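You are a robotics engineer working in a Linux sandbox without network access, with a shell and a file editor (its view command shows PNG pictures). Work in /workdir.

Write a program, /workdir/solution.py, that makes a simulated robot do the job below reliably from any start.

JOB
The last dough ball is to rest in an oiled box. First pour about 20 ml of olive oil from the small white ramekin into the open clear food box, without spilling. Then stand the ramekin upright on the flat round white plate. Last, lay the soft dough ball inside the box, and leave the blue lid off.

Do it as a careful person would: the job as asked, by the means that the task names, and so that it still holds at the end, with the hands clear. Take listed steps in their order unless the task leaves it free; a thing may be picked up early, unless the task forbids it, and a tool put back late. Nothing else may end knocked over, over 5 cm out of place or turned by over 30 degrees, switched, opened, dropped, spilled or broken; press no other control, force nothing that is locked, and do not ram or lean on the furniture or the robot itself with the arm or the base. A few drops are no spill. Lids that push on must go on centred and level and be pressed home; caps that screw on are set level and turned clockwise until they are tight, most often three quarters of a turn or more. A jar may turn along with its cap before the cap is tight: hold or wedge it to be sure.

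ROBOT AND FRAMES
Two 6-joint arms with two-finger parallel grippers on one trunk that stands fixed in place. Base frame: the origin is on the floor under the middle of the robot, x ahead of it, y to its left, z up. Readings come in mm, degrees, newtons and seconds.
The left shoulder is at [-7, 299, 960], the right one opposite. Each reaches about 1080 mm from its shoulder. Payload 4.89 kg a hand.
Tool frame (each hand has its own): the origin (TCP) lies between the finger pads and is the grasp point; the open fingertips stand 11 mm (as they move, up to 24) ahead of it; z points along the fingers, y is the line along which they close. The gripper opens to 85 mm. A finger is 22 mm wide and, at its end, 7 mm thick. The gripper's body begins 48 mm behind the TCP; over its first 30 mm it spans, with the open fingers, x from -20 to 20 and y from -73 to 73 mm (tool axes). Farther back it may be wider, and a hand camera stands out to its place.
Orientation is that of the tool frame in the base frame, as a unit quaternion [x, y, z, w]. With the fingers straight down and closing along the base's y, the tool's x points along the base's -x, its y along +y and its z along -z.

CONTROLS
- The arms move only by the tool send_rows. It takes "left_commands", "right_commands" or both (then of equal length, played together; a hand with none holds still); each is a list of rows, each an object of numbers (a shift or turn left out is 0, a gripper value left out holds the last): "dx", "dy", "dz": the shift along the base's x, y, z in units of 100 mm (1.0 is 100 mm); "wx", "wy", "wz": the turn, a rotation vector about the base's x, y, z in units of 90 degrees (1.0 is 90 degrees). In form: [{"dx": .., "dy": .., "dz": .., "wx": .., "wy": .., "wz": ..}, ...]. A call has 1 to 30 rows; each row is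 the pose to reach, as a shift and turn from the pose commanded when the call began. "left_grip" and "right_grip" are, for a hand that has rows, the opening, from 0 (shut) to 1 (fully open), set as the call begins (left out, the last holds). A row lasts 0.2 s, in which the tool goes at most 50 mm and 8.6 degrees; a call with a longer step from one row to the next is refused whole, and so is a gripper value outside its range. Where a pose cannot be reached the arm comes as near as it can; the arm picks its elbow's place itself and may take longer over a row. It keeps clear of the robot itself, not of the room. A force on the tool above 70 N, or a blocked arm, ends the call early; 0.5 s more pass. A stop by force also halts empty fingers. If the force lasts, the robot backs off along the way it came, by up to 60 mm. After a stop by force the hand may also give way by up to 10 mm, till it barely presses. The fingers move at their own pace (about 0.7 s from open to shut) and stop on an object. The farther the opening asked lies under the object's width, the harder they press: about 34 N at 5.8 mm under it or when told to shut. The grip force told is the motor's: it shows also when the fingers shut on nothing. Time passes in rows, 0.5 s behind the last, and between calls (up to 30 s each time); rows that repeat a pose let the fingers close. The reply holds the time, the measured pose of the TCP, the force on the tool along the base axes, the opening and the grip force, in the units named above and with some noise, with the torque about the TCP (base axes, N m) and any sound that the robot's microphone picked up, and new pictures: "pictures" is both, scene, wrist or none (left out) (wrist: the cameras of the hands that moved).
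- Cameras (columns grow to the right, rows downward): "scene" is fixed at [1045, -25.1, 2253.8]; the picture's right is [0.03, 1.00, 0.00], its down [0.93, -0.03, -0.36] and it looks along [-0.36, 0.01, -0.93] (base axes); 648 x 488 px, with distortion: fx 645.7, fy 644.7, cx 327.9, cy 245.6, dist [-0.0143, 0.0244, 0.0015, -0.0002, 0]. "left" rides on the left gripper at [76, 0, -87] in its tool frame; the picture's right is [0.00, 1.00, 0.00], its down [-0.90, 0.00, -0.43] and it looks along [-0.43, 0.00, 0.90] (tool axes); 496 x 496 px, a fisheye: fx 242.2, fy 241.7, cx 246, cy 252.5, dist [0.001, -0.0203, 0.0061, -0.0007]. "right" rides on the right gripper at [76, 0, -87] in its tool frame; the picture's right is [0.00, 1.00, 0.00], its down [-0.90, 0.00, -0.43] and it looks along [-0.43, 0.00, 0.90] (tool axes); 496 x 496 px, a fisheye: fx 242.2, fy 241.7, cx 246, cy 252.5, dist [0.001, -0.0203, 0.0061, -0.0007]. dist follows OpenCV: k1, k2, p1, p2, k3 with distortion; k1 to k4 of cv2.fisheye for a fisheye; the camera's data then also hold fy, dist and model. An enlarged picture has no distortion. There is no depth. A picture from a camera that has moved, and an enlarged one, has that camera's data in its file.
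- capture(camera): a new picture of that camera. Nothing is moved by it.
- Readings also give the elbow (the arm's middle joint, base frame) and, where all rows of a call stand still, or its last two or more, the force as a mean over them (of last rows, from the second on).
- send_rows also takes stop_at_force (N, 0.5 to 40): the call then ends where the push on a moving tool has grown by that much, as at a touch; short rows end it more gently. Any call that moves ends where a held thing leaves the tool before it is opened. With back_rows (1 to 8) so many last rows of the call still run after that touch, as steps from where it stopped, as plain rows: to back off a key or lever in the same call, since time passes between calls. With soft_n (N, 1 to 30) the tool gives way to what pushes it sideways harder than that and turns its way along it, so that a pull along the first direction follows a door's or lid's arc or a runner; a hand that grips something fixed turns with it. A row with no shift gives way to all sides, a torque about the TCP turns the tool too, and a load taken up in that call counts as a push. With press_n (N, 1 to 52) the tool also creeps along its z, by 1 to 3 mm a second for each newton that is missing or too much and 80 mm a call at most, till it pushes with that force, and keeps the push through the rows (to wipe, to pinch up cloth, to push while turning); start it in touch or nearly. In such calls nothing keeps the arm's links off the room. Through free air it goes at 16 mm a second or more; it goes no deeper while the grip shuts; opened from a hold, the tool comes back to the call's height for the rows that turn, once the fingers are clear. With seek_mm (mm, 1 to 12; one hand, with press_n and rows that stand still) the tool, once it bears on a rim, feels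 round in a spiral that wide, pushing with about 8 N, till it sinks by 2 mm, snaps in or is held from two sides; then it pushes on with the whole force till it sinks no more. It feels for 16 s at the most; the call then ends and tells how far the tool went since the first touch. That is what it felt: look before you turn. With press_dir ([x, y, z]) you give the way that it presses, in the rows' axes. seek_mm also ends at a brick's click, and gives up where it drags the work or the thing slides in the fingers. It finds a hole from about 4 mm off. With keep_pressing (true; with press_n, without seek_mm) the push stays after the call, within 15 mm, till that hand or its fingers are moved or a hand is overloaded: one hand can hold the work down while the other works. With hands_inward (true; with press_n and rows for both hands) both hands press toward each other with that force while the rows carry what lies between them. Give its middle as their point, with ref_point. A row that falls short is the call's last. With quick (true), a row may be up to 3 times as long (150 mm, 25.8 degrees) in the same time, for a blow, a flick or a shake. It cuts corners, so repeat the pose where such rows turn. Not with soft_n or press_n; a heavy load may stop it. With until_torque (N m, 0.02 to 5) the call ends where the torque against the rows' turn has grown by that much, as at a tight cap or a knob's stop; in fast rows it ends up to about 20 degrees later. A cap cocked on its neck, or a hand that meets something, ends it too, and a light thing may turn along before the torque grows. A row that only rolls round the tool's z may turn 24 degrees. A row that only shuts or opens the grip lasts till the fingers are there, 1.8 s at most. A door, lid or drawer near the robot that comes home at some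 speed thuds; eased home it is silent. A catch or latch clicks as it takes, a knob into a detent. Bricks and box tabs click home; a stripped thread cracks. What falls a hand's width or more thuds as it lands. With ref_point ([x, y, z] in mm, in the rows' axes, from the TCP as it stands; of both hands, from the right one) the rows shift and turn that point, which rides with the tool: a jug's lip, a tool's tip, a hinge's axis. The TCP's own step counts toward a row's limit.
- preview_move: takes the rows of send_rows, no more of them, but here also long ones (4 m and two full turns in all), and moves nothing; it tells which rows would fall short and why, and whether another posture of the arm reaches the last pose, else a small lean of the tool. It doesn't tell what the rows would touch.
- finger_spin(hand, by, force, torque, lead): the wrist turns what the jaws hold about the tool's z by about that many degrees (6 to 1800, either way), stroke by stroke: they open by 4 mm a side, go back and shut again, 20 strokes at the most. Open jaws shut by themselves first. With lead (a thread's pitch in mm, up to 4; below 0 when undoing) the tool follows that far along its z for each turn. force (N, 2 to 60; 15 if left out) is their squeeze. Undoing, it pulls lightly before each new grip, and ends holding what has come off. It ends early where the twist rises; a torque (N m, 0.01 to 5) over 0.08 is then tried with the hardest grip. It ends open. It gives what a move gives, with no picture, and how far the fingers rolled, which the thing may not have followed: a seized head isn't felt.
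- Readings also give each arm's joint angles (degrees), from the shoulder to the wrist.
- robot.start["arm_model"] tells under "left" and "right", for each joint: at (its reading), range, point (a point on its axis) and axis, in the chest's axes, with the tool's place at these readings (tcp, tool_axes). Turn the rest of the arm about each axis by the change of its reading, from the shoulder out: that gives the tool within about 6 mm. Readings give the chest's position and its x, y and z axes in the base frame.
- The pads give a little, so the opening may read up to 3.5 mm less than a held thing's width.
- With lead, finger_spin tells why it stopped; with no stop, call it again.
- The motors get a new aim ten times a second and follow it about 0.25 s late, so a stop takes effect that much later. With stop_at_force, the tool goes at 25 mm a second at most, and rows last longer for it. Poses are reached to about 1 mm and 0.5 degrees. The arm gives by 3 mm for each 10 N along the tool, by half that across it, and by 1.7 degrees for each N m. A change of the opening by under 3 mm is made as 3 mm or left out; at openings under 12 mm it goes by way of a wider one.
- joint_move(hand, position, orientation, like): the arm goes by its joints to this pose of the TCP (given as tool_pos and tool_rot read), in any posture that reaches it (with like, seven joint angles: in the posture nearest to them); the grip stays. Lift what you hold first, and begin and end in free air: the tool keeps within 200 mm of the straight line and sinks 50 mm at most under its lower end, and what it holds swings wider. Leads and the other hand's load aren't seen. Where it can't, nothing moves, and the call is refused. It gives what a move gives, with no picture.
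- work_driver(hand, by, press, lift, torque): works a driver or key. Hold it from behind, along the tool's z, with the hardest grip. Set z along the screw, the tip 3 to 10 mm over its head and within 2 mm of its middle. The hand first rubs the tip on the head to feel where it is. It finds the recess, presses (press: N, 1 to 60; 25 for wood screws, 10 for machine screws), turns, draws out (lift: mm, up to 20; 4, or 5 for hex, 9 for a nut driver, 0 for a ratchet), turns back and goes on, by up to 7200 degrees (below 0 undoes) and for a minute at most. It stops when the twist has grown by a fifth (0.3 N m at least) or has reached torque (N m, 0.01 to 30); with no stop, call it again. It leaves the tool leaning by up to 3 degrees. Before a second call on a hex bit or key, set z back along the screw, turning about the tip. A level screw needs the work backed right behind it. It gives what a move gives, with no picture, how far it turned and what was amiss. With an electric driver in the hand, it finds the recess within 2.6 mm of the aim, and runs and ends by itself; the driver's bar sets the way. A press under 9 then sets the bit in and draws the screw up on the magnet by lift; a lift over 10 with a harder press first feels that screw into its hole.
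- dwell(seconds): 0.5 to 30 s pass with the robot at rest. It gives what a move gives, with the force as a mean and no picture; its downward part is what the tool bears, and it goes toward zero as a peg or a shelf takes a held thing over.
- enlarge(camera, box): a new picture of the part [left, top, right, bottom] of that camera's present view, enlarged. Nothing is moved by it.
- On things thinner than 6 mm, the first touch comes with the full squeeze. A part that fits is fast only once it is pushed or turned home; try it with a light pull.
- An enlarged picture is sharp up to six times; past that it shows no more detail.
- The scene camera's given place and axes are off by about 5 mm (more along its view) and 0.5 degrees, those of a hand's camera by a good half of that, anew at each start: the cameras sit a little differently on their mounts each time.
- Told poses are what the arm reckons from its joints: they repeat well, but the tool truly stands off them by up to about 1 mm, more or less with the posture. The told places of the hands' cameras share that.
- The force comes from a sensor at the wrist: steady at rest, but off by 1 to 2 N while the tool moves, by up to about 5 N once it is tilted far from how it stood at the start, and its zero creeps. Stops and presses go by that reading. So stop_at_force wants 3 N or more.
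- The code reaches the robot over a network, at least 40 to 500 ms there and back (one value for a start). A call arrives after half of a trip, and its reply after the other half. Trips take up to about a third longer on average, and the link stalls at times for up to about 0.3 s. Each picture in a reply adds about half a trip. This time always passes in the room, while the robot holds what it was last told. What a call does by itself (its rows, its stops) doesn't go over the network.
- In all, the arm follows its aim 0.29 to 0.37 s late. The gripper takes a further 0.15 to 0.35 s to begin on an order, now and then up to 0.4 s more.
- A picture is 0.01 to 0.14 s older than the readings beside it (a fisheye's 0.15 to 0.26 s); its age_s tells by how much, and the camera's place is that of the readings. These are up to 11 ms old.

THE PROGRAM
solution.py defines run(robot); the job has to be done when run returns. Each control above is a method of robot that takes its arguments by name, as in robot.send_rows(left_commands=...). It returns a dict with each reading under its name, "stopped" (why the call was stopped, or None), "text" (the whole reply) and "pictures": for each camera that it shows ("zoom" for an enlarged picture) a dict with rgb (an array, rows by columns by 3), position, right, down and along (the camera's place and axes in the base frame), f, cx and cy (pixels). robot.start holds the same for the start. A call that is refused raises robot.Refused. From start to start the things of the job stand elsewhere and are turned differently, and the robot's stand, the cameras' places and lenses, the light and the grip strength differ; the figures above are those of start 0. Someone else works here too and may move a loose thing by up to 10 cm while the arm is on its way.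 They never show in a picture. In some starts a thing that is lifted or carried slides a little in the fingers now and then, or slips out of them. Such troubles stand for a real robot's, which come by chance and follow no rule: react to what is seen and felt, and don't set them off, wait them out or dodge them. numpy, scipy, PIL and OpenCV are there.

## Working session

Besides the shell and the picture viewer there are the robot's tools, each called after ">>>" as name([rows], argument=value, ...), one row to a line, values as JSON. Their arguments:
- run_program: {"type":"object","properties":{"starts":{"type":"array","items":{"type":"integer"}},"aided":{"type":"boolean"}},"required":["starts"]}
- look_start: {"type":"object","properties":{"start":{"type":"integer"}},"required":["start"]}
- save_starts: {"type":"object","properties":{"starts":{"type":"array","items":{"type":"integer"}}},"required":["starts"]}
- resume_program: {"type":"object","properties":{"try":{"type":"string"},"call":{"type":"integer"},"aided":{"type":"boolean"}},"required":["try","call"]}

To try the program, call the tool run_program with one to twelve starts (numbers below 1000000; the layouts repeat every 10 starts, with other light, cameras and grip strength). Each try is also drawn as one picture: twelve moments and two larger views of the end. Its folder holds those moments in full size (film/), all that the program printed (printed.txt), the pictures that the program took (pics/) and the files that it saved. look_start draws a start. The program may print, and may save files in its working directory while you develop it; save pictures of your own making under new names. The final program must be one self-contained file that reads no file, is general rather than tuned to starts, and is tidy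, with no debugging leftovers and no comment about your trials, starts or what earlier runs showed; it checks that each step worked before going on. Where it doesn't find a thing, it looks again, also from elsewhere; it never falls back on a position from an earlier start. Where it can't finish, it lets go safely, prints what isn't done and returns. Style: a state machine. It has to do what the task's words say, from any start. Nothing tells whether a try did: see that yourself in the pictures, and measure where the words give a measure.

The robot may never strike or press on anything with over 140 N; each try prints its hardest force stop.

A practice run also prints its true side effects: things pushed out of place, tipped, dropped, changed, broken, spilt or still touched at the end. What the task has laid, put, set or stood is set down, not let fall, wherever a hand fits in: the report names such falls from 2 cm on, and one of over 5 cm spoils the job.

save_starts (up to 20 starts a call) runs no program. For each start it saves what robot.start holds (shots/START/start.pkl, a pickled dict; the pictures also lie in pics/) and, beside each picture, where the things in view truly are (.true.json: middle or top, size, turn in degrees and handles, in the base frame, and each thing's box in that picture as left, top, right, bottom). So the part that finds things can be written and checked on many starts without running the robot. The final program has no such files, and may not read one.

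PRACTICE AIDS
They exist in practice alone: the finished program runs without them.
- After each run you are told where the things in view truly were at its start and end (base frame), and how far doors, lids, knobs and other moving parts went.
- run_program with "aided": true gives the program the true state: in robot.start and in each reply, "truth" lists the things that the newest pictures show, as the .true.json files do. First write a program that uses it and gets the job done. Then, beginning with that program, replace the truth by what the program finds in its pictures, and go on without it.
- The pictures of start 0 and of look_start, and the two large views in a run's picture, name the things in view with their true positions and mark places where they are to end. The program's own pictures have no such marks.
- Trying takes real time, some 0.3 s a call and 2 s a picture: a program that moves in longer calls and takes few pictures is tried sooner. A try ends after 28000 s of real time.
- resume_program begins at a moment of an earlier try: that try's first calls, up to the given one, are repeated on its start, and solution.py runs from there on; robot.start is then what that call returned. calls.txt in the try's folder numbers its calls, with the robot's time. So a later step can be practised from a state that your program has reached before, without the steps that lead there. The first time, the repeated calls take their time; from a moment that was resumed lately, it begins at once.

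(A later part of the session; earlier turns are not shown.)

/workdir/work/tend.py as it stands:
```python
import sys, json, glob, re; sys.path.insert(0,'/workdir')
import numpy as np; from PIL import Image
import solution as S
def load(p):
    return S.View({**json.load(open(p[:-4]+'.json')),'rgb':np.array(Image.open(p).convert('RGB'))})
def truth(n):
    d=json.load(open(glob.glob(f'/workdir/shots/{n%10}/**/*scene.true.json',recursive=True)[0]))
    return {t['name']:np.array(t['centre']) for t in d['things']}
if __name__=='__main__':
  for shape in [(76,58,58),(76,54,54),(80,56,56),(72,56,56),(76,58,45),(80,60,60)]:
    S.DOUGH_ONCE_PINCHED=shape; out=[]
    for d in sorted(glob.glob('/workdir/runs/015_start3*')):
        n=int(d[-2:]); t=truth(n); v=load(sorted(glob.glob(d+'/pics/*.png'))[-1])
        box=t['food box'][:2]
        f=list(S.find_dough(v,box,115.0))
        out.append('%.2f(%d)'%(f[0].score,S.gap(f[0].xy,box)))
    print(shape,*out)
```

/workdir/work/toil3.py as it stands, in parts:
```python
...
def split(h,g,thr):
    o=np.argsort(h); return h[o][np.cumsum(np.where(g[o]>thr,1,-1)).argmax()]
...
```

View /workdir/runs/038_start300/film.png

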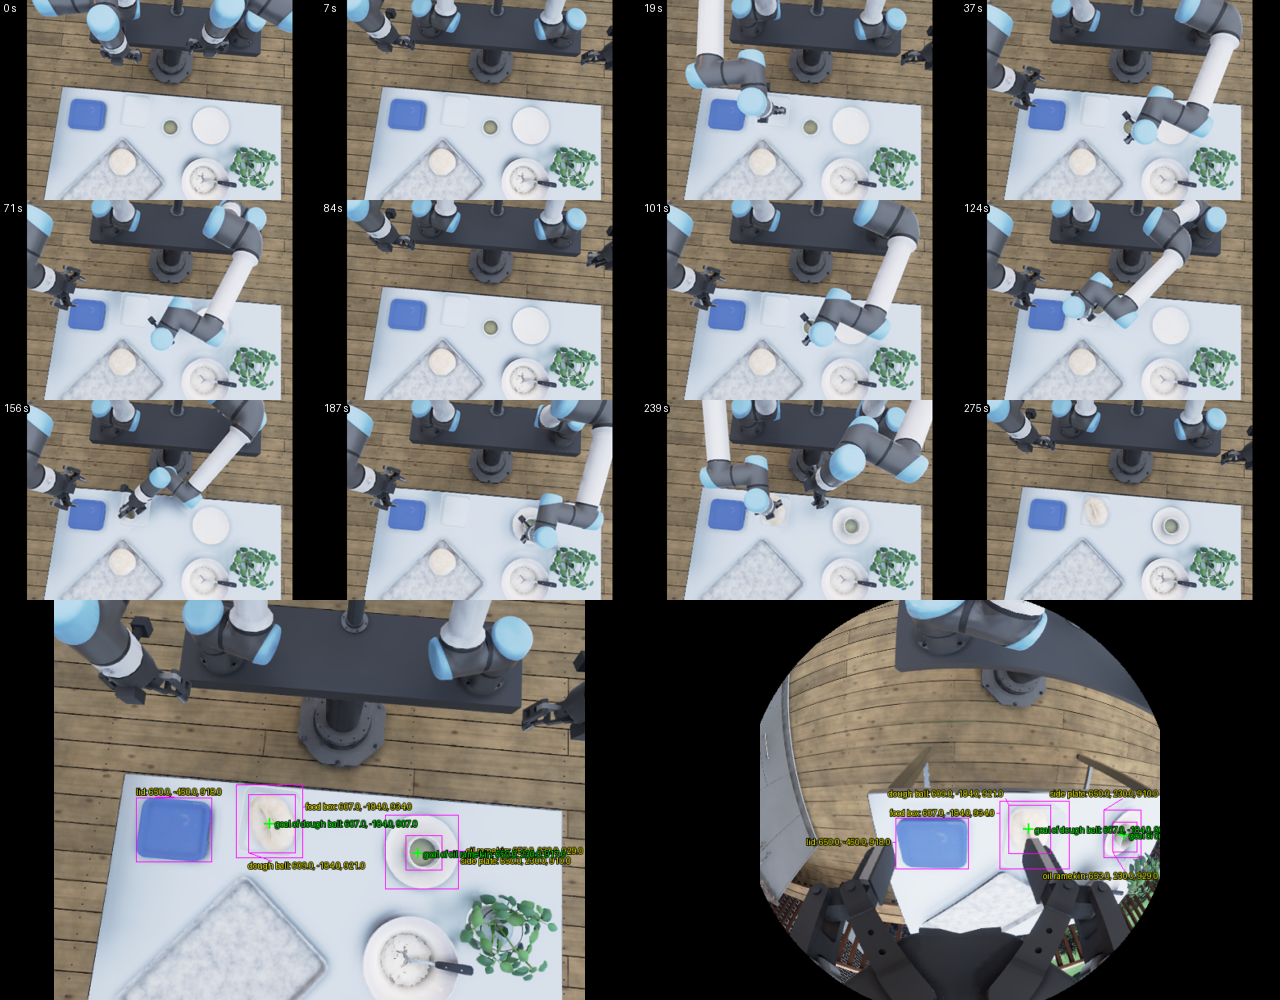

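```bash
cd /workdir/runs && ls 038_start300 038_start300/film; ls 038_start300/pics | grep png | tr '\n' ' '; echo; cut -c1-170 038_start300/calls.txt | sed -n 1,200p | grep -v preview | sed -n 1,110p
```

```text
038_start300:
calls.txt
film
film.png
pics
printed.txt
solution.py

038_start300/film:
00_0s.png
01_7s.png
02_19s.png
03_37s.png
04_71s.png
05_84s.png
06_101s.png
07_124s.png
08_156s.png
09_187s.png
10_239s.png
11_275s.png
000_left.png 000_right.png 000_scene.png 006_scene.png 007_zoom.png 008_scene.png 009_zoom.png 010_scene.png 011_zoom.png 012_scene.png 013_zoom.png 017_zoom.png 021_zoom.png 024_zoom.png 028_zoom.png 032_zoom.png 036_zoom.png 040_zoom.png 043_zoom.png 047_zoom.png 051_zoom.png 054_zoom.png 069_scene.png 070_zoom.png 071_scene.png 072_zoom.png 073_scene.png 074_zoom.png 075_scene.png 076_zoom.png 079_zoom.png 083_zoom.png 086_zoom.png 090_zoom.png 094_zoom.png 097_zoom.png 101_zoom.png 105_zoom.png 108_zoom.png 109_zoom.png 113_zoom.png 114_zoom.png 115_zoom.png 120_zoom.png 124_zoom.png 126_zoom.png 136_zoom.png 140_zoom.png 144_zoom.png 145_zoom.png 149_zoom.png 150_left.png 160_zoom.png 163_zoom.png 167_zoom.png 170_zoom.png 173_zoom.png 178_zoom.png 181_right.png 193_zoom.png 198_zoom.png 213_zoom.png 217_zoom.png 
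2 3.2 s send_rows
4 5.9 s send_rows
5 6.0 s capture
6 7.0 s enlarge
7 7.3 s capture
8 7.7 s enlarge
9 7.9 s capture
10 8.2 s enlarge
11 8.4 s capture
12 8.9 s enlarge
14 14.1 s send_rows
15 14.2 s enlarge
17 19.3 s send_rows
18 19.4 s enlarge
20 24.1 s send_rows
21 24.2 s enlarge
23 29.1 s send_rows
24 29.2 s enlarge
26 33.9 s send_rows
27 34.0 s enlarge
29 37.1 s send_rows
30 37.2 s enlarge
33 39.6 s send_rows
34 39.6 s enlarge
36 41.9 s send_rows
37 42.0 s enlarge
38 45.1 s send_rows
39 48.3 s send_rows
40 48.4 s enlarge
42 51.8 s send_rows
43 51.9 s enlarge
45 56.0 s send_rows
46 56.1 s enlarge
47 63.9 s send_rows
48 65.0 s send_rows
49 67.6 s send_rows
51 71.4 s send_rows
54 73.2 s send_rows
55 78.1 s send_rows
57 82.6 s send_rows
58 82.7 s capture
59 83.6 s enlarge
60 83.9 s capture
61 84.2 s enlarge
62 84.4 s capture
63 84.7 s enlarge
64 84.9 s capture
65 85.4 s enlarge
67 88.9 s send_rows
68 89.0 s enlarge
70 93.7 s send_rows
71 93.8 s enlarge
73 97.7 s send_rows
74 97.8 s enlarge
76 100.9 s send_rows
77 101.0 s enlarge
80 103.3 s send_rows
81 103.4 s enlarge
83 105.7 s send_rows
84 105.8 s enlarge
85 108.9 s send_rows
86 112.0 s send_rows
87 112.2 s enlarge
89 115.5 s send_rows
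90 115.6 s enlarge
92 119.5 s send_rows
93 119.6 s enlarge
94 120.7 s enlarge
96 124.4 s send_rows
97 124.5 s enlarge
98 125.8 s enlarge
99 126.2 s enlarge
100 128.4 s send_rows
101 131.5 s send_rows
102 133.6 s dwell
103 133.7 s enlarge
105 135.8 s send_rows
106 138.4 s send_rows
107 138.5 s enlarge
108 139.8 s enlarge
109 141.0 s send_rows
110 147.8 s send_rows
111 149.9 s send_rows
112 155.1 s dwell
113 156.1 s send_rows
114 159.4 s send_rows
115 161.5 s dwell
116 161.6 s enlarge
117 163.9 s send_rows
118 168.6 s send_rows
119 168.7 s enlarge
122 173.9 s send_rows
123 174.1 s enlarge
124 175.3 s enlarge
126 177.9 s send_rows
127 178.0 s enlarge
128 178.2 s capture
129 181.9 s send_rows
130 184.3 s send_rows
132 187.3 s send_rows
135 189.3 s send_rows
136 192.2 s send_rows
137 192.3 s enlarge
139 195.5 s send_rows
140 195.6 s enlarge
142 200.2 s send_rows
143 200.3 s enlarge
145 203.3 s send_rows
146 203.4 s enlarge
148 209.3 s send_rows
```

```bash
cd /workdir && cat > work/endsheet.py <<'EOF'
import sys,glob,os,cv2,numpy as np
run=sys.argv[1]
tiles=[]
for d in sorted(glob.glob(f'/workdir/runs/{run}_start*')):
    z=sorted(glob.glob(d+'/pics/*_zoom.png'))
    im=cv2.resize(cv2.imread(z[-1]),(300,300),interpolation=cv2.INTER_AREA)
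    cv2.putText(im,d.split('start')[-1],(5,20),0,0.6,(0,0,255),2)
    tiles.append(im)
while len(tiles)%4: tiles.append(np.zeros_like(tiles[0]))
cv2.imwrite(f'/workdir/work/end_{run}.png',np.vstack([np.hstack(tiles[i:i+4]) for i in range(0,len(tiles),4)]))
tiles=[]
for d in sorted(glob.glob(f'/workdir/runs/{run}_start*')):
    f=sorted(glob.glob(d+'/film/*.png'))[-1]
    im=cv2.imread(f); h,w=im.shape[:2]
    im=cv2.resize(im[int(h*.36):int(h*.80),int(w*.12):int(w*.98)],(520,200),interpolation=cv2.INTER_AREA)
    cv2.putText(im,d.split('start')[-1],(5,20),0,0.6,(0,0,255),2)
    tiles.append(im)
while len(tiles)%3: tiles.append(np.zeros_like(tiles[0]))
cv2.imwrite(f'/workdir/work/endscene_{run}.png',np.vstack([np.hstack(tiles[i:i+3]) for i in range(0,len(tiles),3)]))
EOF
python3 work/endsheet.py 038
python3 - <<'EOF'
import cv2,numpy as np
d='/workdir/runs/038_start300/pics/'
t=[cv2.resize(cv2.imread(d+f'{n}_zoom.png'),(400,400)) for n in ('047','051','054')]
cv2.imwrite('/workdir/work/s300_hand.png',np.hstack(t))
EOF
```

```text
(no output)
```

View /workdir/work/s300_hand.png

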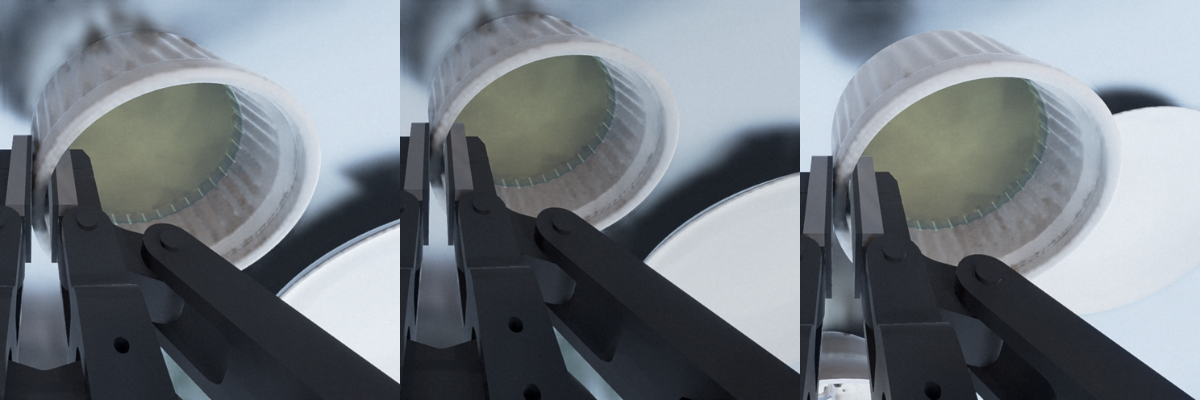

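View /workdir/work/end_038.png

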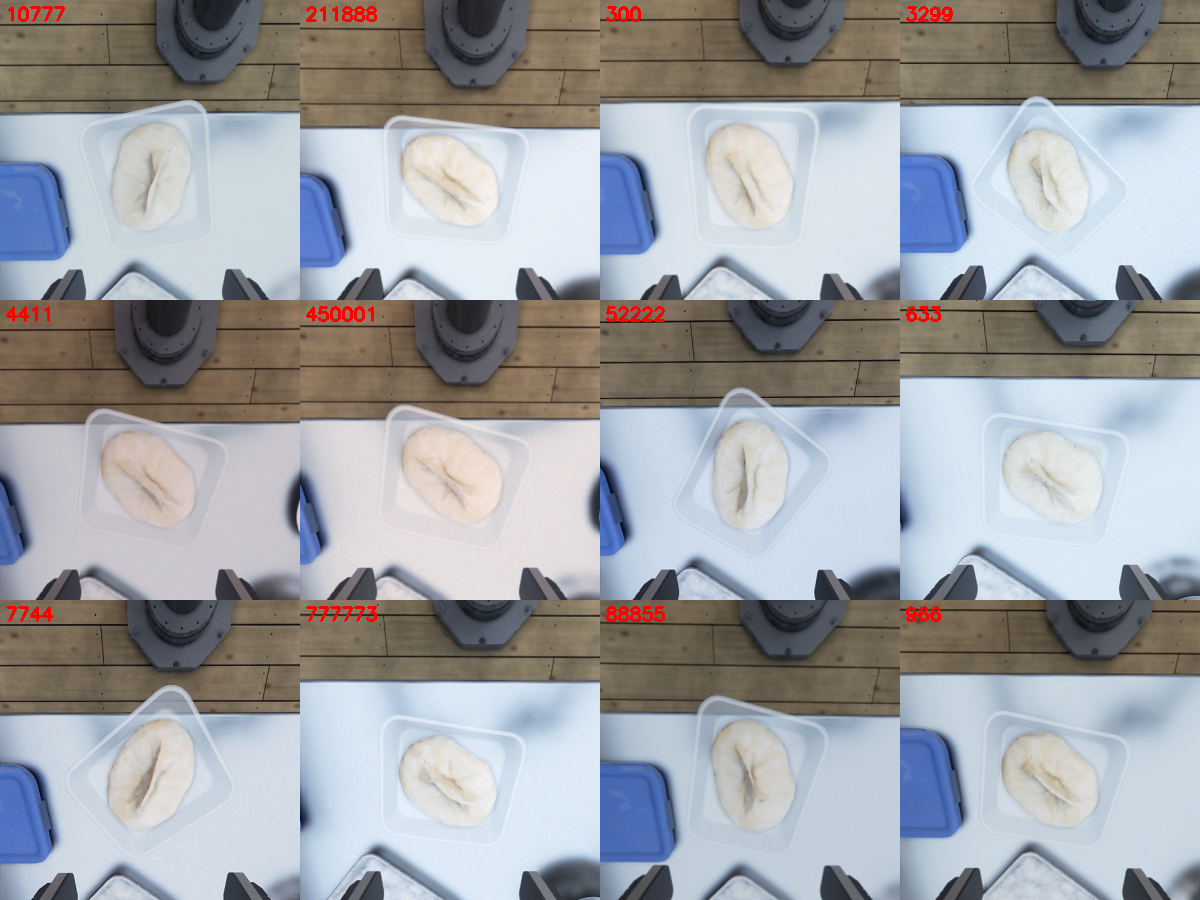

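View /workdir/work/endscene_038.png

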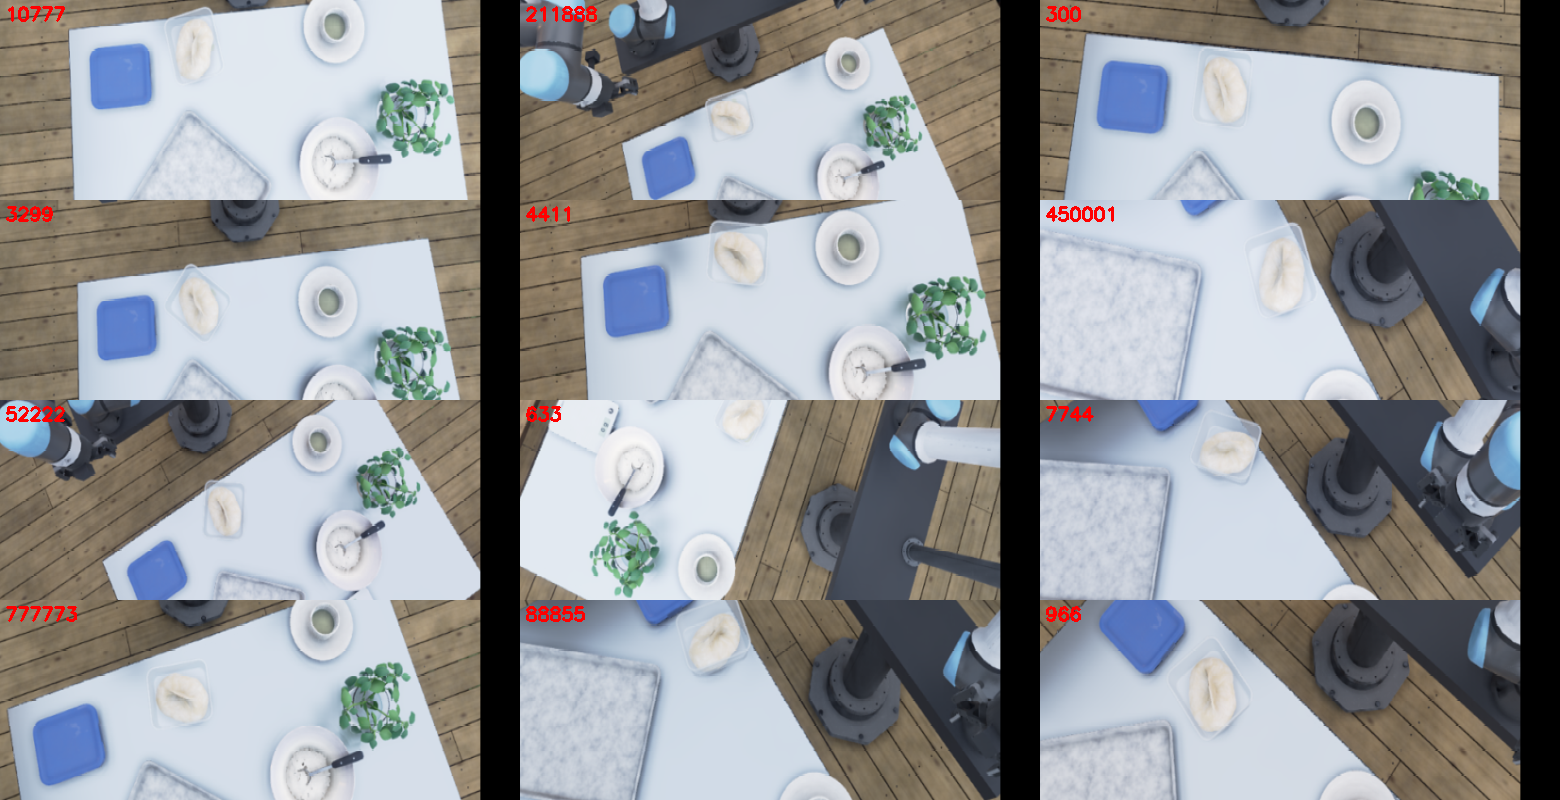

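>>> run_program(starts=[5150,64321,812,390423,17654,2465,903216,48207,1598,606069,72114,123455])

```text
start 5150: the program ran to its end; ended at 224 s after 146 calls; force stops 0; side effects: none; picture: runs/039_start5150/film.png
truly, at the start (base frame, mm): oil ramekin middle [679.0, 12.0, 923.0], turned 70.0 degrees; food box middle [607.0, -184.0, 934.0], turned -2.0 degrees; side plate middle [650.0, 230.0, 910.0], turned -90.0 degrees; dough ball middle [885.0, -229.0, 917.0]
truly, at the end (base frame, mm): oil ramekin middle [652.0, 227.0, 929.0], turned 70.0 degrees; food box middle [607.0, -184.0, 934.0], turned -2.0 degrees; side plate middle [650.0, 230.0, 910.0], turned -90.0 degrees; dough ball middle [607.0, -184.0, 922.0]; lid middle [650.0, -450.0, 918.0], turned -90.0 degrees
truly, parts that move: kitchen scale tare button slides from 0 (shut) to 2 (open) mm: -0 at the start, -0 to -0 on the way, -0 at the end
Oil poured: 20.2 of 39.3 ml.
All done.

start 64321: the program ran to its end; ended at 251 s after 144 calls; force stops 0; side effects: none; picture: runs/039_start64321/film.png
truly, at the start (base frame, mm): oil ramekin middle [590.0, 100.0, 923.0], turned -90.0 degrees; food box middle [535.0, -72.0, 934.0], turned 76.0 degrees; side plate middle [563.0, 269.0, 910.0], turned -83.0 degrees; dough ball middle [835.0, -179.0, 917.0]; lid middle [600.0, -400.0, 918.0], turned -90.0 degrees
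truly, at the end (base frame, mm): oil ramekin middle [562.0, 273.0, 929.0], turned -88.0 degrees; food box middle [558.0, -95.0, 934.0], turned 76.0 degrees; side plate middle [563.0, 269.0, 910.0], turned -83.0 degrees; dough ball middle [558.0, -93.0, 921.0]; lid middle [600.0, -400.0, 918.0], turned -90.0 degrees; basil sprig middle [720.0, 476.0, 989.0], turned -85.0 degrees; basil sprig middle [762.0, 413.0, 997.0], turned -111.0 degrees; basil sprig middle [753.0, 504.0, 999.0], turned -103.0 degrees
truly, parts that move: kitchen scale tare button slides from 0 (shut) to 2 (open) mm: -0 at the start, -0 to -0 on the way, -0 at the end
Oil poured: 20.1 of 39.1 ml.
All done.

start 812: the program ran to its end; ended at 218 s after 145 calls; force stops 0; side effects: none; picture: runs/039_start812/film.png
truly, at the start (base frame, mm): oil ramekin middle [666.0, 70.0, 923.0], turned -66.0 degrees; food box middle [653.0, -129.0, 934.0], turned -33.0 degrees; side plate middle [645.0, 308.0, 910.0], turned -90.0 degrees; dough ball middle [935.0, -229.0, 917.0]; lid middle [700.0, -450.0, 918.0], turned -90.0 degrees
truly, at the end (base frame, mm): oil ramekin middle [646.0, 306.0, 929.0], turned -69.0 degrees; food box middle [653.0, -129.0, 934.0], turned -33.0 degrees; side plate middle [645.0, 308.0, 910.0], turned -90.0 degrees; dough ball middle [656.0, -129.0, 923.0]
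truly, parts that move: kitchen scale tare button slides from 0 (shut) to 2 (open) mm: -0 at the start, -0 to -0 on the way, -0 at the end
Oil poured: 20.1 of 38.7 ml.
All done.

start 390423: the program ran to its end; ended at 211 s after 147 calls; force stops 0; side effects: none; picture: runs/039_start390423/film.png
truly, at the start (base frame, mm): oil ramekin middle [736.0, 69.0, 923.0], turned 163.0 degrees; food box middle [686.0, -149.0, 934.0], turned 82.0 degrees; side plate middle [632.0, 326.0, 910.0], turned 87.0 degrees; dough ball middle [935.0, -279.0, 917.0]; basil sprig middle [820.0, 376.0, 989.0], turned -85.0 degrees; basil sprig middle [862.0, 313.0, 997.0], turned -111.0 degrees; basil sprig middle [853.0, 404.0, 999.0], turned -103.0 degrees
truly, at the end (base frame, mm): oil ramekin middle [630.0, 328.0, 929.0], turned 169.0 degrees; food box middle [686.0, -149.0, 934.0], turned 82.0 degrees; side plate middle [632.0, 326.0, 910.0], turned 87.0 degrees; dough ball middle [688.0, -148.0, 921.0]
Oil poured: 21.2 of 37.5 ml.
All done.

start 17654: the program ran to its end; ended at 211 s after 144 calls; force stops 0; side effects: none; picture: runs/039_start17654/film.png
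truly, at the start (base frame, mm): oil ramekin middle [682.0, 78.0, 923.0], turned 179.0 degrees; food box middle [591.0, -130.0, 934.0], turned -54.0 degrees; side plate middle [580.0, 417.0, 910.0], turned 174.0 degrees; dough ball middle [885.0, -179.0, 917.0]
truly, at the end (base frame, mm): oil ramekin middle [578.0, 419.0, 929.0], turned 179.0 degrees; food box middle [595.0, -131.0, 934.0], turned -54.0 degrees; side plate middle [580.0, 417.0, 910.0], turned 174.0 degrees; dough ball middle [595.0, -127.0, 920.0]; lid middle [650.0, -400.0, 918.0], turned -90.0 degrees
truly, parts that move: kitchen scale tare button slides from 0 (shut) to 2 (open) mm: -0 at the start, -0 to -0 on the way, -0 at the end
Oil poured: 20.6 of 39.2 ml.
All done.

start 2465: the program ran to its end; ended at 255 s after 146 calls; force stops 0; side effects: none; picture: runs/039_start2465/film.png
truly, at the start (base frame, mm): oil ramekin middle [715.0, 61.0, 923.0], turned -57.0 degrees; food box middle [641.0, -173.0, 934.0], turned 168.0 degrees; side plate middle [641.0, 320.0, 910.0], turned 6.0 degrees; dough ball middle [935.0, -179.0, 917.0]
truly, at the end (base frame, mm): oil ramekin middle [644.0, 320.0, 929.0], turned -59.0 degrees; food box middle [643.0, -173.0, 934.0], turned 168.0 degrees; side plate middle [641.0, 320.0, 910.0], turned 6.0 degrees; dough ball middle [647.0, -176.0, 921.0]
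Oil poured: 20.0 of 39.6 ml.
All done.

start 903216: the program ran to its end; ended at 225 s after 144 calls; force stops 0; side effects: none; picture: runs/039_start903216/film.png
truly, at the start (base frame, mm): oil ramekin middle [642.0, -6.0, 923.0], turned 94.0 degrees; food box middle [639.0, -205.0, 934.0], turned 79.0 degrees; side plate middle [607.0, 240.0, 910.0], turned 89.0 degrees; dough ball middle [885.0, -229.0, 917.0]; lid middle [650.0, -450.0, 918.0], turned -90.0 degrees
truly, at the end (base frame, mm): oil ramekin middle [605.0, 242.0, 929.0], turned 97.0 degrees; food box middle [639.0, -205.0, 934.0], turned 79.0 degrees; side plate middle [607.0, 240.0, 910.0], turned 89.0 degrees; dough ball middle [640.0, -201.0, 921.0]; lid middle [650.0, -450.0, 918.0], turned -90.0 degrees
truly, parts that move: kitchen scale tare button slides from 0 (shut) to 2 (open) mm: -0 at the start, -0 to -0 on the way, -0 at the end
Oil poured: 19.8 of 38.5 ml.
All done.

start 48207: the program ran to its end; ended at 231 s after 143 calls; force stops 0; side effects: none; picture: runs/039_start48207/film.png
truly, at the start (base frame, mm): oil ramekin middle [615.0, -43.0, 923.0], turned 78.0 degrees; food box middle [547.0, -254.0, 934.0], turned 10.0 degrees; side plate middle [527.0, 199.0, 910.0], turned 96.0 degrees; dough ball middle [835.0, -279.0, 917.0]; lid middle [600.0, -500.0, 918.0], turned -90.0 degrees
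truly, at the end (base frame, mm): oil ramekin middle [532.0, 200.0, 929.0], turned 76.0 degrees; food box middle [547.0, -255.0, 934.0], turned 10.0 degrees; side plate middle [527.0, 199.0, 910.0], turned 96.0 degrees; dough ball middle [549.0, -257.0, 921.0]; basil sprig middle [720.0, 376.0, 989.0], turned -85.0 degrees; lid middle [600.0, -500.0, 918.0], turned -90.0 degrees; basil sprig middle [753.0, 404.0, 999.0], turned -103.0 degrees; basil sprig middle [762.0, 313.0, 997.0], turned -111.0 degrees
truly, parts that move: kitchen scale tare button slides from 0 (shut) to 2 (open) mm: -0 at the start, -0 to -0 on the way, -0 at the end
Oil poured: 19.4 of 39.3 ml.
All done.

start 1598: the program ran to its end; ended at 246 s after 143 calls; force stops 0; side effects: none; picture: runs/039_start1598/film.png
truly, at the start (base frame, mm): oil ramekin middle [547.0, 222.0, 923.0], turned -145.0 degrees; food box middle [527.0, -105.0, 934.0], turned -96.0 degrees; side plate middle [524.0, 447.0, 910.0], turned 93.0 degrees; dough ball middle [835.0, -179.0, 917.0]; lid middle [600.0, -400.0, 918.0], turned -90.0 degrees
truly, at the end (base frame, mm): oil ramekin middle [522.0, 448.0, 929.0], turned -142.0 degrees; food box middle [527.0, -105.0, 934.0], turned -96.0 degrees; side plate middle [524.0, 447.0, 910.0], turned 93.0 degrees; dough ball middle [528.0, -100.0, 921.0]; lid middle [600.0, -400.0, 918.0], turned -90.0 degrees; basil sprig middle [720.0, 476.0, 989.0], turned -85.0 degrees; basil sprig middle [762.0, 413.0, 997.0], turned -111.0 degrees; basil sprig middle [753.0, 504.0, 999.0], turned -103.0 degrees
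Oil poured: 21.2 of 39.3 ml.
All done.

start 606069: the program ran to its end; ended at 233 s after 144 calls; force stops 0; side effects: none; picture: runs/039_start606069/film.png
truly, at the start (base frame, mm): oil ramekin middle [676.0, -26.0, 923.0], turned 159.0 degrees; food box middle [609.0, -253.0, 934.0], turned 49.0 degrees; side plate middle [650.0, 180.0, 910.0], turned -90.0 degrees; dough ball middle [885.0, -279.0, 917.0]; lid middle [650.0, -500.0, 918.0], turned -90.0 degrees
truly, at the end (base frame, mm): oil ramekin middle [651.0, 178.0, 929.0], turned 158.0 degrees; food box middle [609.0, -253.0, 934.0], turned 49.0 degrees; side plate middle [650.0, 180.0, 910.0], turned -90.0 degrees; dough ball middle [610.0, -253.0, 921.0]; lid middle [650.0, -500.0, 918.0], turned -90.0 degrees
Oil poured: 19.3 of 39.8 ml.
All done.

start 72114: the program ran to its end; ended at 309 s after 215 calls; force stops 0; side effects: none; picture: runs/039_start72114/film.png
truly, at the start (base frame, mm): oil ramekin middle [682.0, 78.0, 923.0], turned 179.0 degrees; food box middle [591.0, -130.0, 934.0], turned -54.0 degrees; side plate middle [580.0, 417.0, 910.0], turned 174.0 degrees; dough ball middle [885.0, -179.0, 917.0]; lid middle [650.0, -400.0, 918.0], turned -90.0 degrees
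truly, at the end (base frame, mm): oil ramekin middle [682.0, 78.0, 923.0], turned 179.0 degrees; food box middle [591.0, -130.0, 934.0], turned -54.0 degrees; side plate middle [580.0, 417.0, 910.0], turned 174.0 degrees; dough ball middle [885.0, -179.0, 917.0]; lid middle [650.0, -400.0, 918.0], turned -90.0 degrees
Setback: the food box is out of sight.
Setback: the food box is out of sight.
Setback: the food box is out of sight.
Setback: the food box is out of sight.
Setback: the food box is out of sight.
Setback: the food box is out of sight.
Setback: the food box is out of sight.
Setback: the food box is out of sight.
Giving up: too many tries.
Not done: pour the oil into the box; stand the ramekin on the plate; lay the dough in the box.

start 123455: the program ran to its end; ended at 239 s after 145 calls; force stops 0; side effects: none; picture: runs/039_start123455/film.png
truly, at the start (base frame, mm): oil ramekin middle [715.0, 61.0, 923.0], turned -57.0 degrees; food box middle [641.0, -173.0, 934.0], turned 168.0 degrees; side plate middle [641.0, 320.0, 910.0], turned 6.0 degrees; dough ball middle [935.0, -179.0, 917.0]; lid middle [700.0, -400.0, 918.0], turned -90.0 degrees
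truly, at the end (base frame, mm): oil ramekin middle [639.0, 321.0, 929.0], turned -59.0 degrees; food box middle [641.0, -173.0, 934.0], turned 168.0 degrees; side plate middle [641.0, 320.0, 910.0], turned 6.0 degrees; dough ball middle [644.0, -170.0, 922.0]
truly, parts that move: kitchen scale tare button slides from 0 (shut) to 2 (open) mm: -0 at the start, -0 to -0 on the way, -0 at the end
Oil poured: 19.7 of 38.2 ml.
All done.
```

View /workdir/runs/039_start72114/film.png

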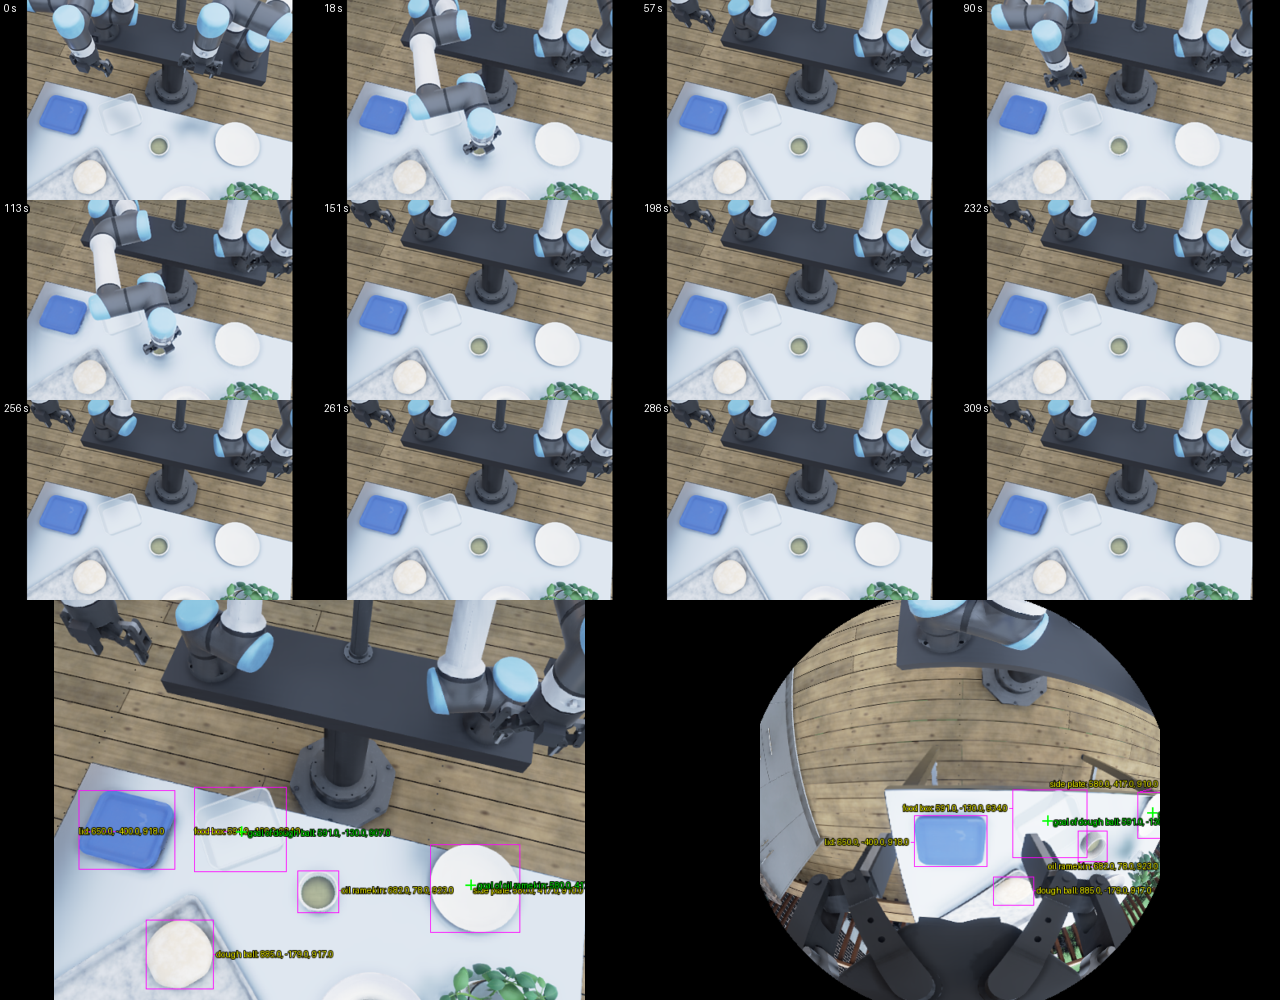

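```bash
cd /workdir/runs && ls 039_start72114/pics | grep png | head -40 | tr '\n' ' '; echo; sed -n 1,60p 039_start72114/calls.txt; ls /workdir/work
```

```text
000_left.png 000_right.png 000_scene.png 006_scene.png 007_zoom.png 008_scene.png 009_zoom.png 010_scene.png 011_zoom.png 012_scene.png 013_zoom.png 017_zoom.png 021_zoom.png 026_zoom.png 030_zoom.png 033_zoom.png 037_zoom.png 043_scene.png 044_zoom.png 045_scene.png 046_zoom.png 047_scene.png 048_zoom.png 049_scene.png 050_zoom.png 054_zoom.png 058_zoom.png 063_zoom.png 067_zoom.png 070_zoom.png 074_zoom.png 080_scene.png 081_zoom.png 082_scene.png 083_zoom.png 084_scene.png 085_zoom.png 086_scene.png 087_zoom.png 091_zoom.png 
1 0.2 s preview_move
2 3.2 s send_rows
3 3.5 s preview_move
4 6.5 s send_rows
5 6.9 s capture
6 8.2 s enlarge
7 8.8 s capture
8 9.6 s enlarge
9 10.1 s capture
10 10.8 s enlarge
11 11.4 s capture
12 12.2 s enlarge
13 12.8 s preview_move
14 18.4 s send_rows
15 18.8 s enlarge
16 21.2 s preview_move
17 24.4 s send_rows
18 24.8 s enlarge
19 27.2 s preview_move
20 30.0 s send_rows
21 31.6 s send_rows
22 31.9 s enlarge
23 34.4 s preview_move
24 37.6 s send_rows
25 37.9 s enlarge
26 38.7 s preview_move
27 41.5 s send_rows
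28 41.9 s enlarge
29 42.7 s preview_move
30 46.5 s send_rows
31 46.8 s enlarge
32 47.6 s preview_move
33 49.2 s send_rows
34 49.5 s preview_move
35 53.3 s send_rows
36 53.7 s capture
37 55.1 s enlarge
38 56.0 s capture
39 56.7 s enlarge
40 57.3 s capture
41 58.0 s enlarge
42 58.6 s capture
43 59.5 s enlarge
44 60.1 s preview_move
45 65.6 s send_rows
46 66.0 s enlarge
47 68.5 s preview_move
48 71.7 s send_rows
49 72.0 s enlarge
50 74.5 s preview_move
51 77.3 s send_rows
52 78.8 s send_rows
53 79.2 s enlarge
54 81.6 s preview_move
55 84.9 s send_rows
56 85.2 s enlarge
57 86.1 s preview_move
58 88.9 s send_rows
59 89.3 s enlarge
60 90.1 s preview_move
a.png
boxo.py
boxset.pkl
boxset.py
build.sh
calcup.py
end_038.png
endscene_038.png
endsheet.py
expo.py
fit0.py
lib0.py
log.txt
m0.png
m1.png
m2.png
m3.png
mont.py
obox.py
oil.pkl
parts
parts_draft
pic.py
prof.py
s300_hand.png
solution_v033.py
sub.py
summ.py
t871.py
tb10.py
tb11.py
tb12.py
tb13.py
tb14.py
tb15.py
tb16.py
tb7.npy
tb7.py
tb8.py
tb9.py
tbox2.py
tbox3.py
tbox4.py
tbox5.py
tbox6.py
tboxoil.py
tcup.py
tcup2.py
tcup3.py
tend.py
tfind.py
tfit.py
toff.py
toil.py
toil2.py
toil3.py
tscale.py
tscene.py
tshow.py
vbox.py
vbox2.py
```

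```bash
cd /workdir && python3 - <<'EOF'
import cv2,numpy as np,json
d='/workdir/runs/039_start72114/pics/'
t=[cv2.resize(cv2.imread(d+f'{n}.png'),(400,400)) for n in ('017_zoom','021_zoom','026_zoom','007_zoom','030_zoom','033_zoom','037_zoom','000_right')]
cv2.imwrite('/workdir/work/s72114.png',np.vstack([np.hstack(t[:4]),np.hstack(t[4:])]))
for n in ('000_right','000_left','000_scene','030_zoom'):
    print(n,open(d+n+'.json').read()[:700])
EOF
cat work/pic.py; cat work/t871.py; cat work/boxset.py
```

```text
000_right {"position": [444.7, -204.7, 1291.0], "right": [0.0062, 1.0, -0.002], "down": [0.9039, -0.0049, 0.4278], "along": [0.4277, -0.0045, -0.9039], "f": 242.2, "cx": 246.0, "cy": 252.5, "fy": 241.7, "dist": [0.001, -0.0203, 0.0061, -0.0007], "model": "fisheye", "age_s": 0.178}
000_left {"position": [368.1, 163.1, 1318.6], "right": [-0.0007, 1.0, 0.0001], "down": [0.9024, 0.0006, 0.4309], "along": [0.4309, 0.0004, -0.9024], "f": 242.2, "cx": 246.0, "cy": 252.5, "fy": 241.7, "dist": [0.001, -0.0203, 0.0061, -0.0007], "model": "fisheye", "age_s": 0.191}
000_scene {"position": [871.9, 143.1, 1987.2], "right": [-0.2526, 0.9676, 0.0], "down": [0.9022, 0.2355, -0.3614], "along": [-0.3497, -0.0913, -0.9324], "f": 578.1, "cx": 327.9, "cy": 245.6, "fy": 577.2, "dist": [-0.0143, 0.0244, 0.0015, -0.0002, 0], "model": "radial", "age_s": 0.036}
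030_zoom {"position": [541.6, -122.8, 1262.1], "right": [0.0005, 1.0, 0.0017], "down": [0.9023, -0.0012, 0.431], "along": [0.431, 0.0013, -0.9023], "f": 246.5, "cx": 251.8, "cy": 380.2, "age_s": 0.158}
"""pic.py run call...: the pictures taken at these calls"""
import sys,glob
def pic(run,call):
    calls=[l.split() for l in open(f'/workdir/runs/{run}/calls.txt')]
    shots=[int(c[0]) for c in calls if c[-1] in('capture','enlarge')]
    files=[f for f in sorted(glob.glob(f'/workdir/runs/{run}/pics/*.png'),key=lambda f:int(f.split('/')[-1].split('_')[0])) if '/000_' not in f]
    return files[shots.index(call)]
if __name__=='__main__':
    for a in sys.argv[1:]:
        r,c=a.split(':'); print(pic(r,int(c)))
from tend import *; from pic import pic
run='034_start871203'; ims=[]
for c in (6,19,22,25,28,68,126,132):
    f=pic(run,c); ims.append(np.array(Image.open(f).convert('RGB').resize((450,450))))
Image.fromarray(np.concatenate([np.concatenate(ims[i:i+4],1) for i in range(0,8,4)],0)).save('/tmp/g2.png')
"""all logged looks at the box, with the truth"""
from tend import *; from pic import pic
import pickle
TR={0:(607,-184,-2),1:(535,-72,76.5),2:(653,-129,-33),3:(686,-149,82),4:(591,-130,-54),5:(641,-173,168),6:(639,-205,79),7:(547,-254,10),8:(527,-105,-96),9:(609,-253,49)}
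def looks(pats):
    for pat in pats:
        for d in sorted(glob.glob('/workdir/runs/'+pat)):
            run=d.split('/')[-1]; n=int(run.split('start')[1]); L=open(d+'/log.txt').read()
            if 'MOVED food box' in L and run[:3]<'035': continue
            off={}
            for cam in('left','right'):
                g=re.search(r"'%s': array\(\[(.*?)\]"%cam,L); off[cam]=float(g[1].split(',')[2]) if g else 0
            state=''
            for l in L.splitlines():
                g=re.match(r'\d+ == (\w+)',l)
                if g: state=g[1]
                g=re.match(r'(\d+) spot food box (\w+) (.*)',l)
                if g:
                    try: f=pic(run,int(g[1]))
                    except ValueError: continue
                    yield dict(run=run,n=n,file=f,cam=g[2],state=state,off=off.get(g[2],0),truth=TR[n%10],call=int(g[1]))
def view(r):
    v=load(r['file']); v.origin=v.origin+r['off']*v.axes[2]; return v
if __name__=='__main__':
    R=list(looks(['026_*','027_*','032_*']))
    run='034_start871203'
    for c,cam,st in[(6,'scene','let_go'),(19,'right','s'),(22,'right','s'),(25,'right','s'),(28,'right','s'),(54,'right','carry_to_box'),(58,'right','carry_to_box'),(68,'right','pour'),(72,'right','pour'),(86,'right','pour'),(120,'right','look_at_dough'),(123,'right','look_at_dough'),(129,'left','look_at_dough'),(132,'left','look_at_dough'),(151,'left','lay_dough'),(155,'left','lay_dough'),(159,'left','lay_dough'),(162,'left','lay_dough'),(176,'right','check_dough'),(179,'right','check_dough')]:
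        R.append(dict(run=run,n=871203,file=pic(run,c),cam=cam,state=st,off=0,truth=TR[3],call=c))
    pickle.dump(R,open('boxset.pkl','wb')); print(len(R))
    import collections; print(collections.Counter((r['cam'],r['state']) for r in R))
```

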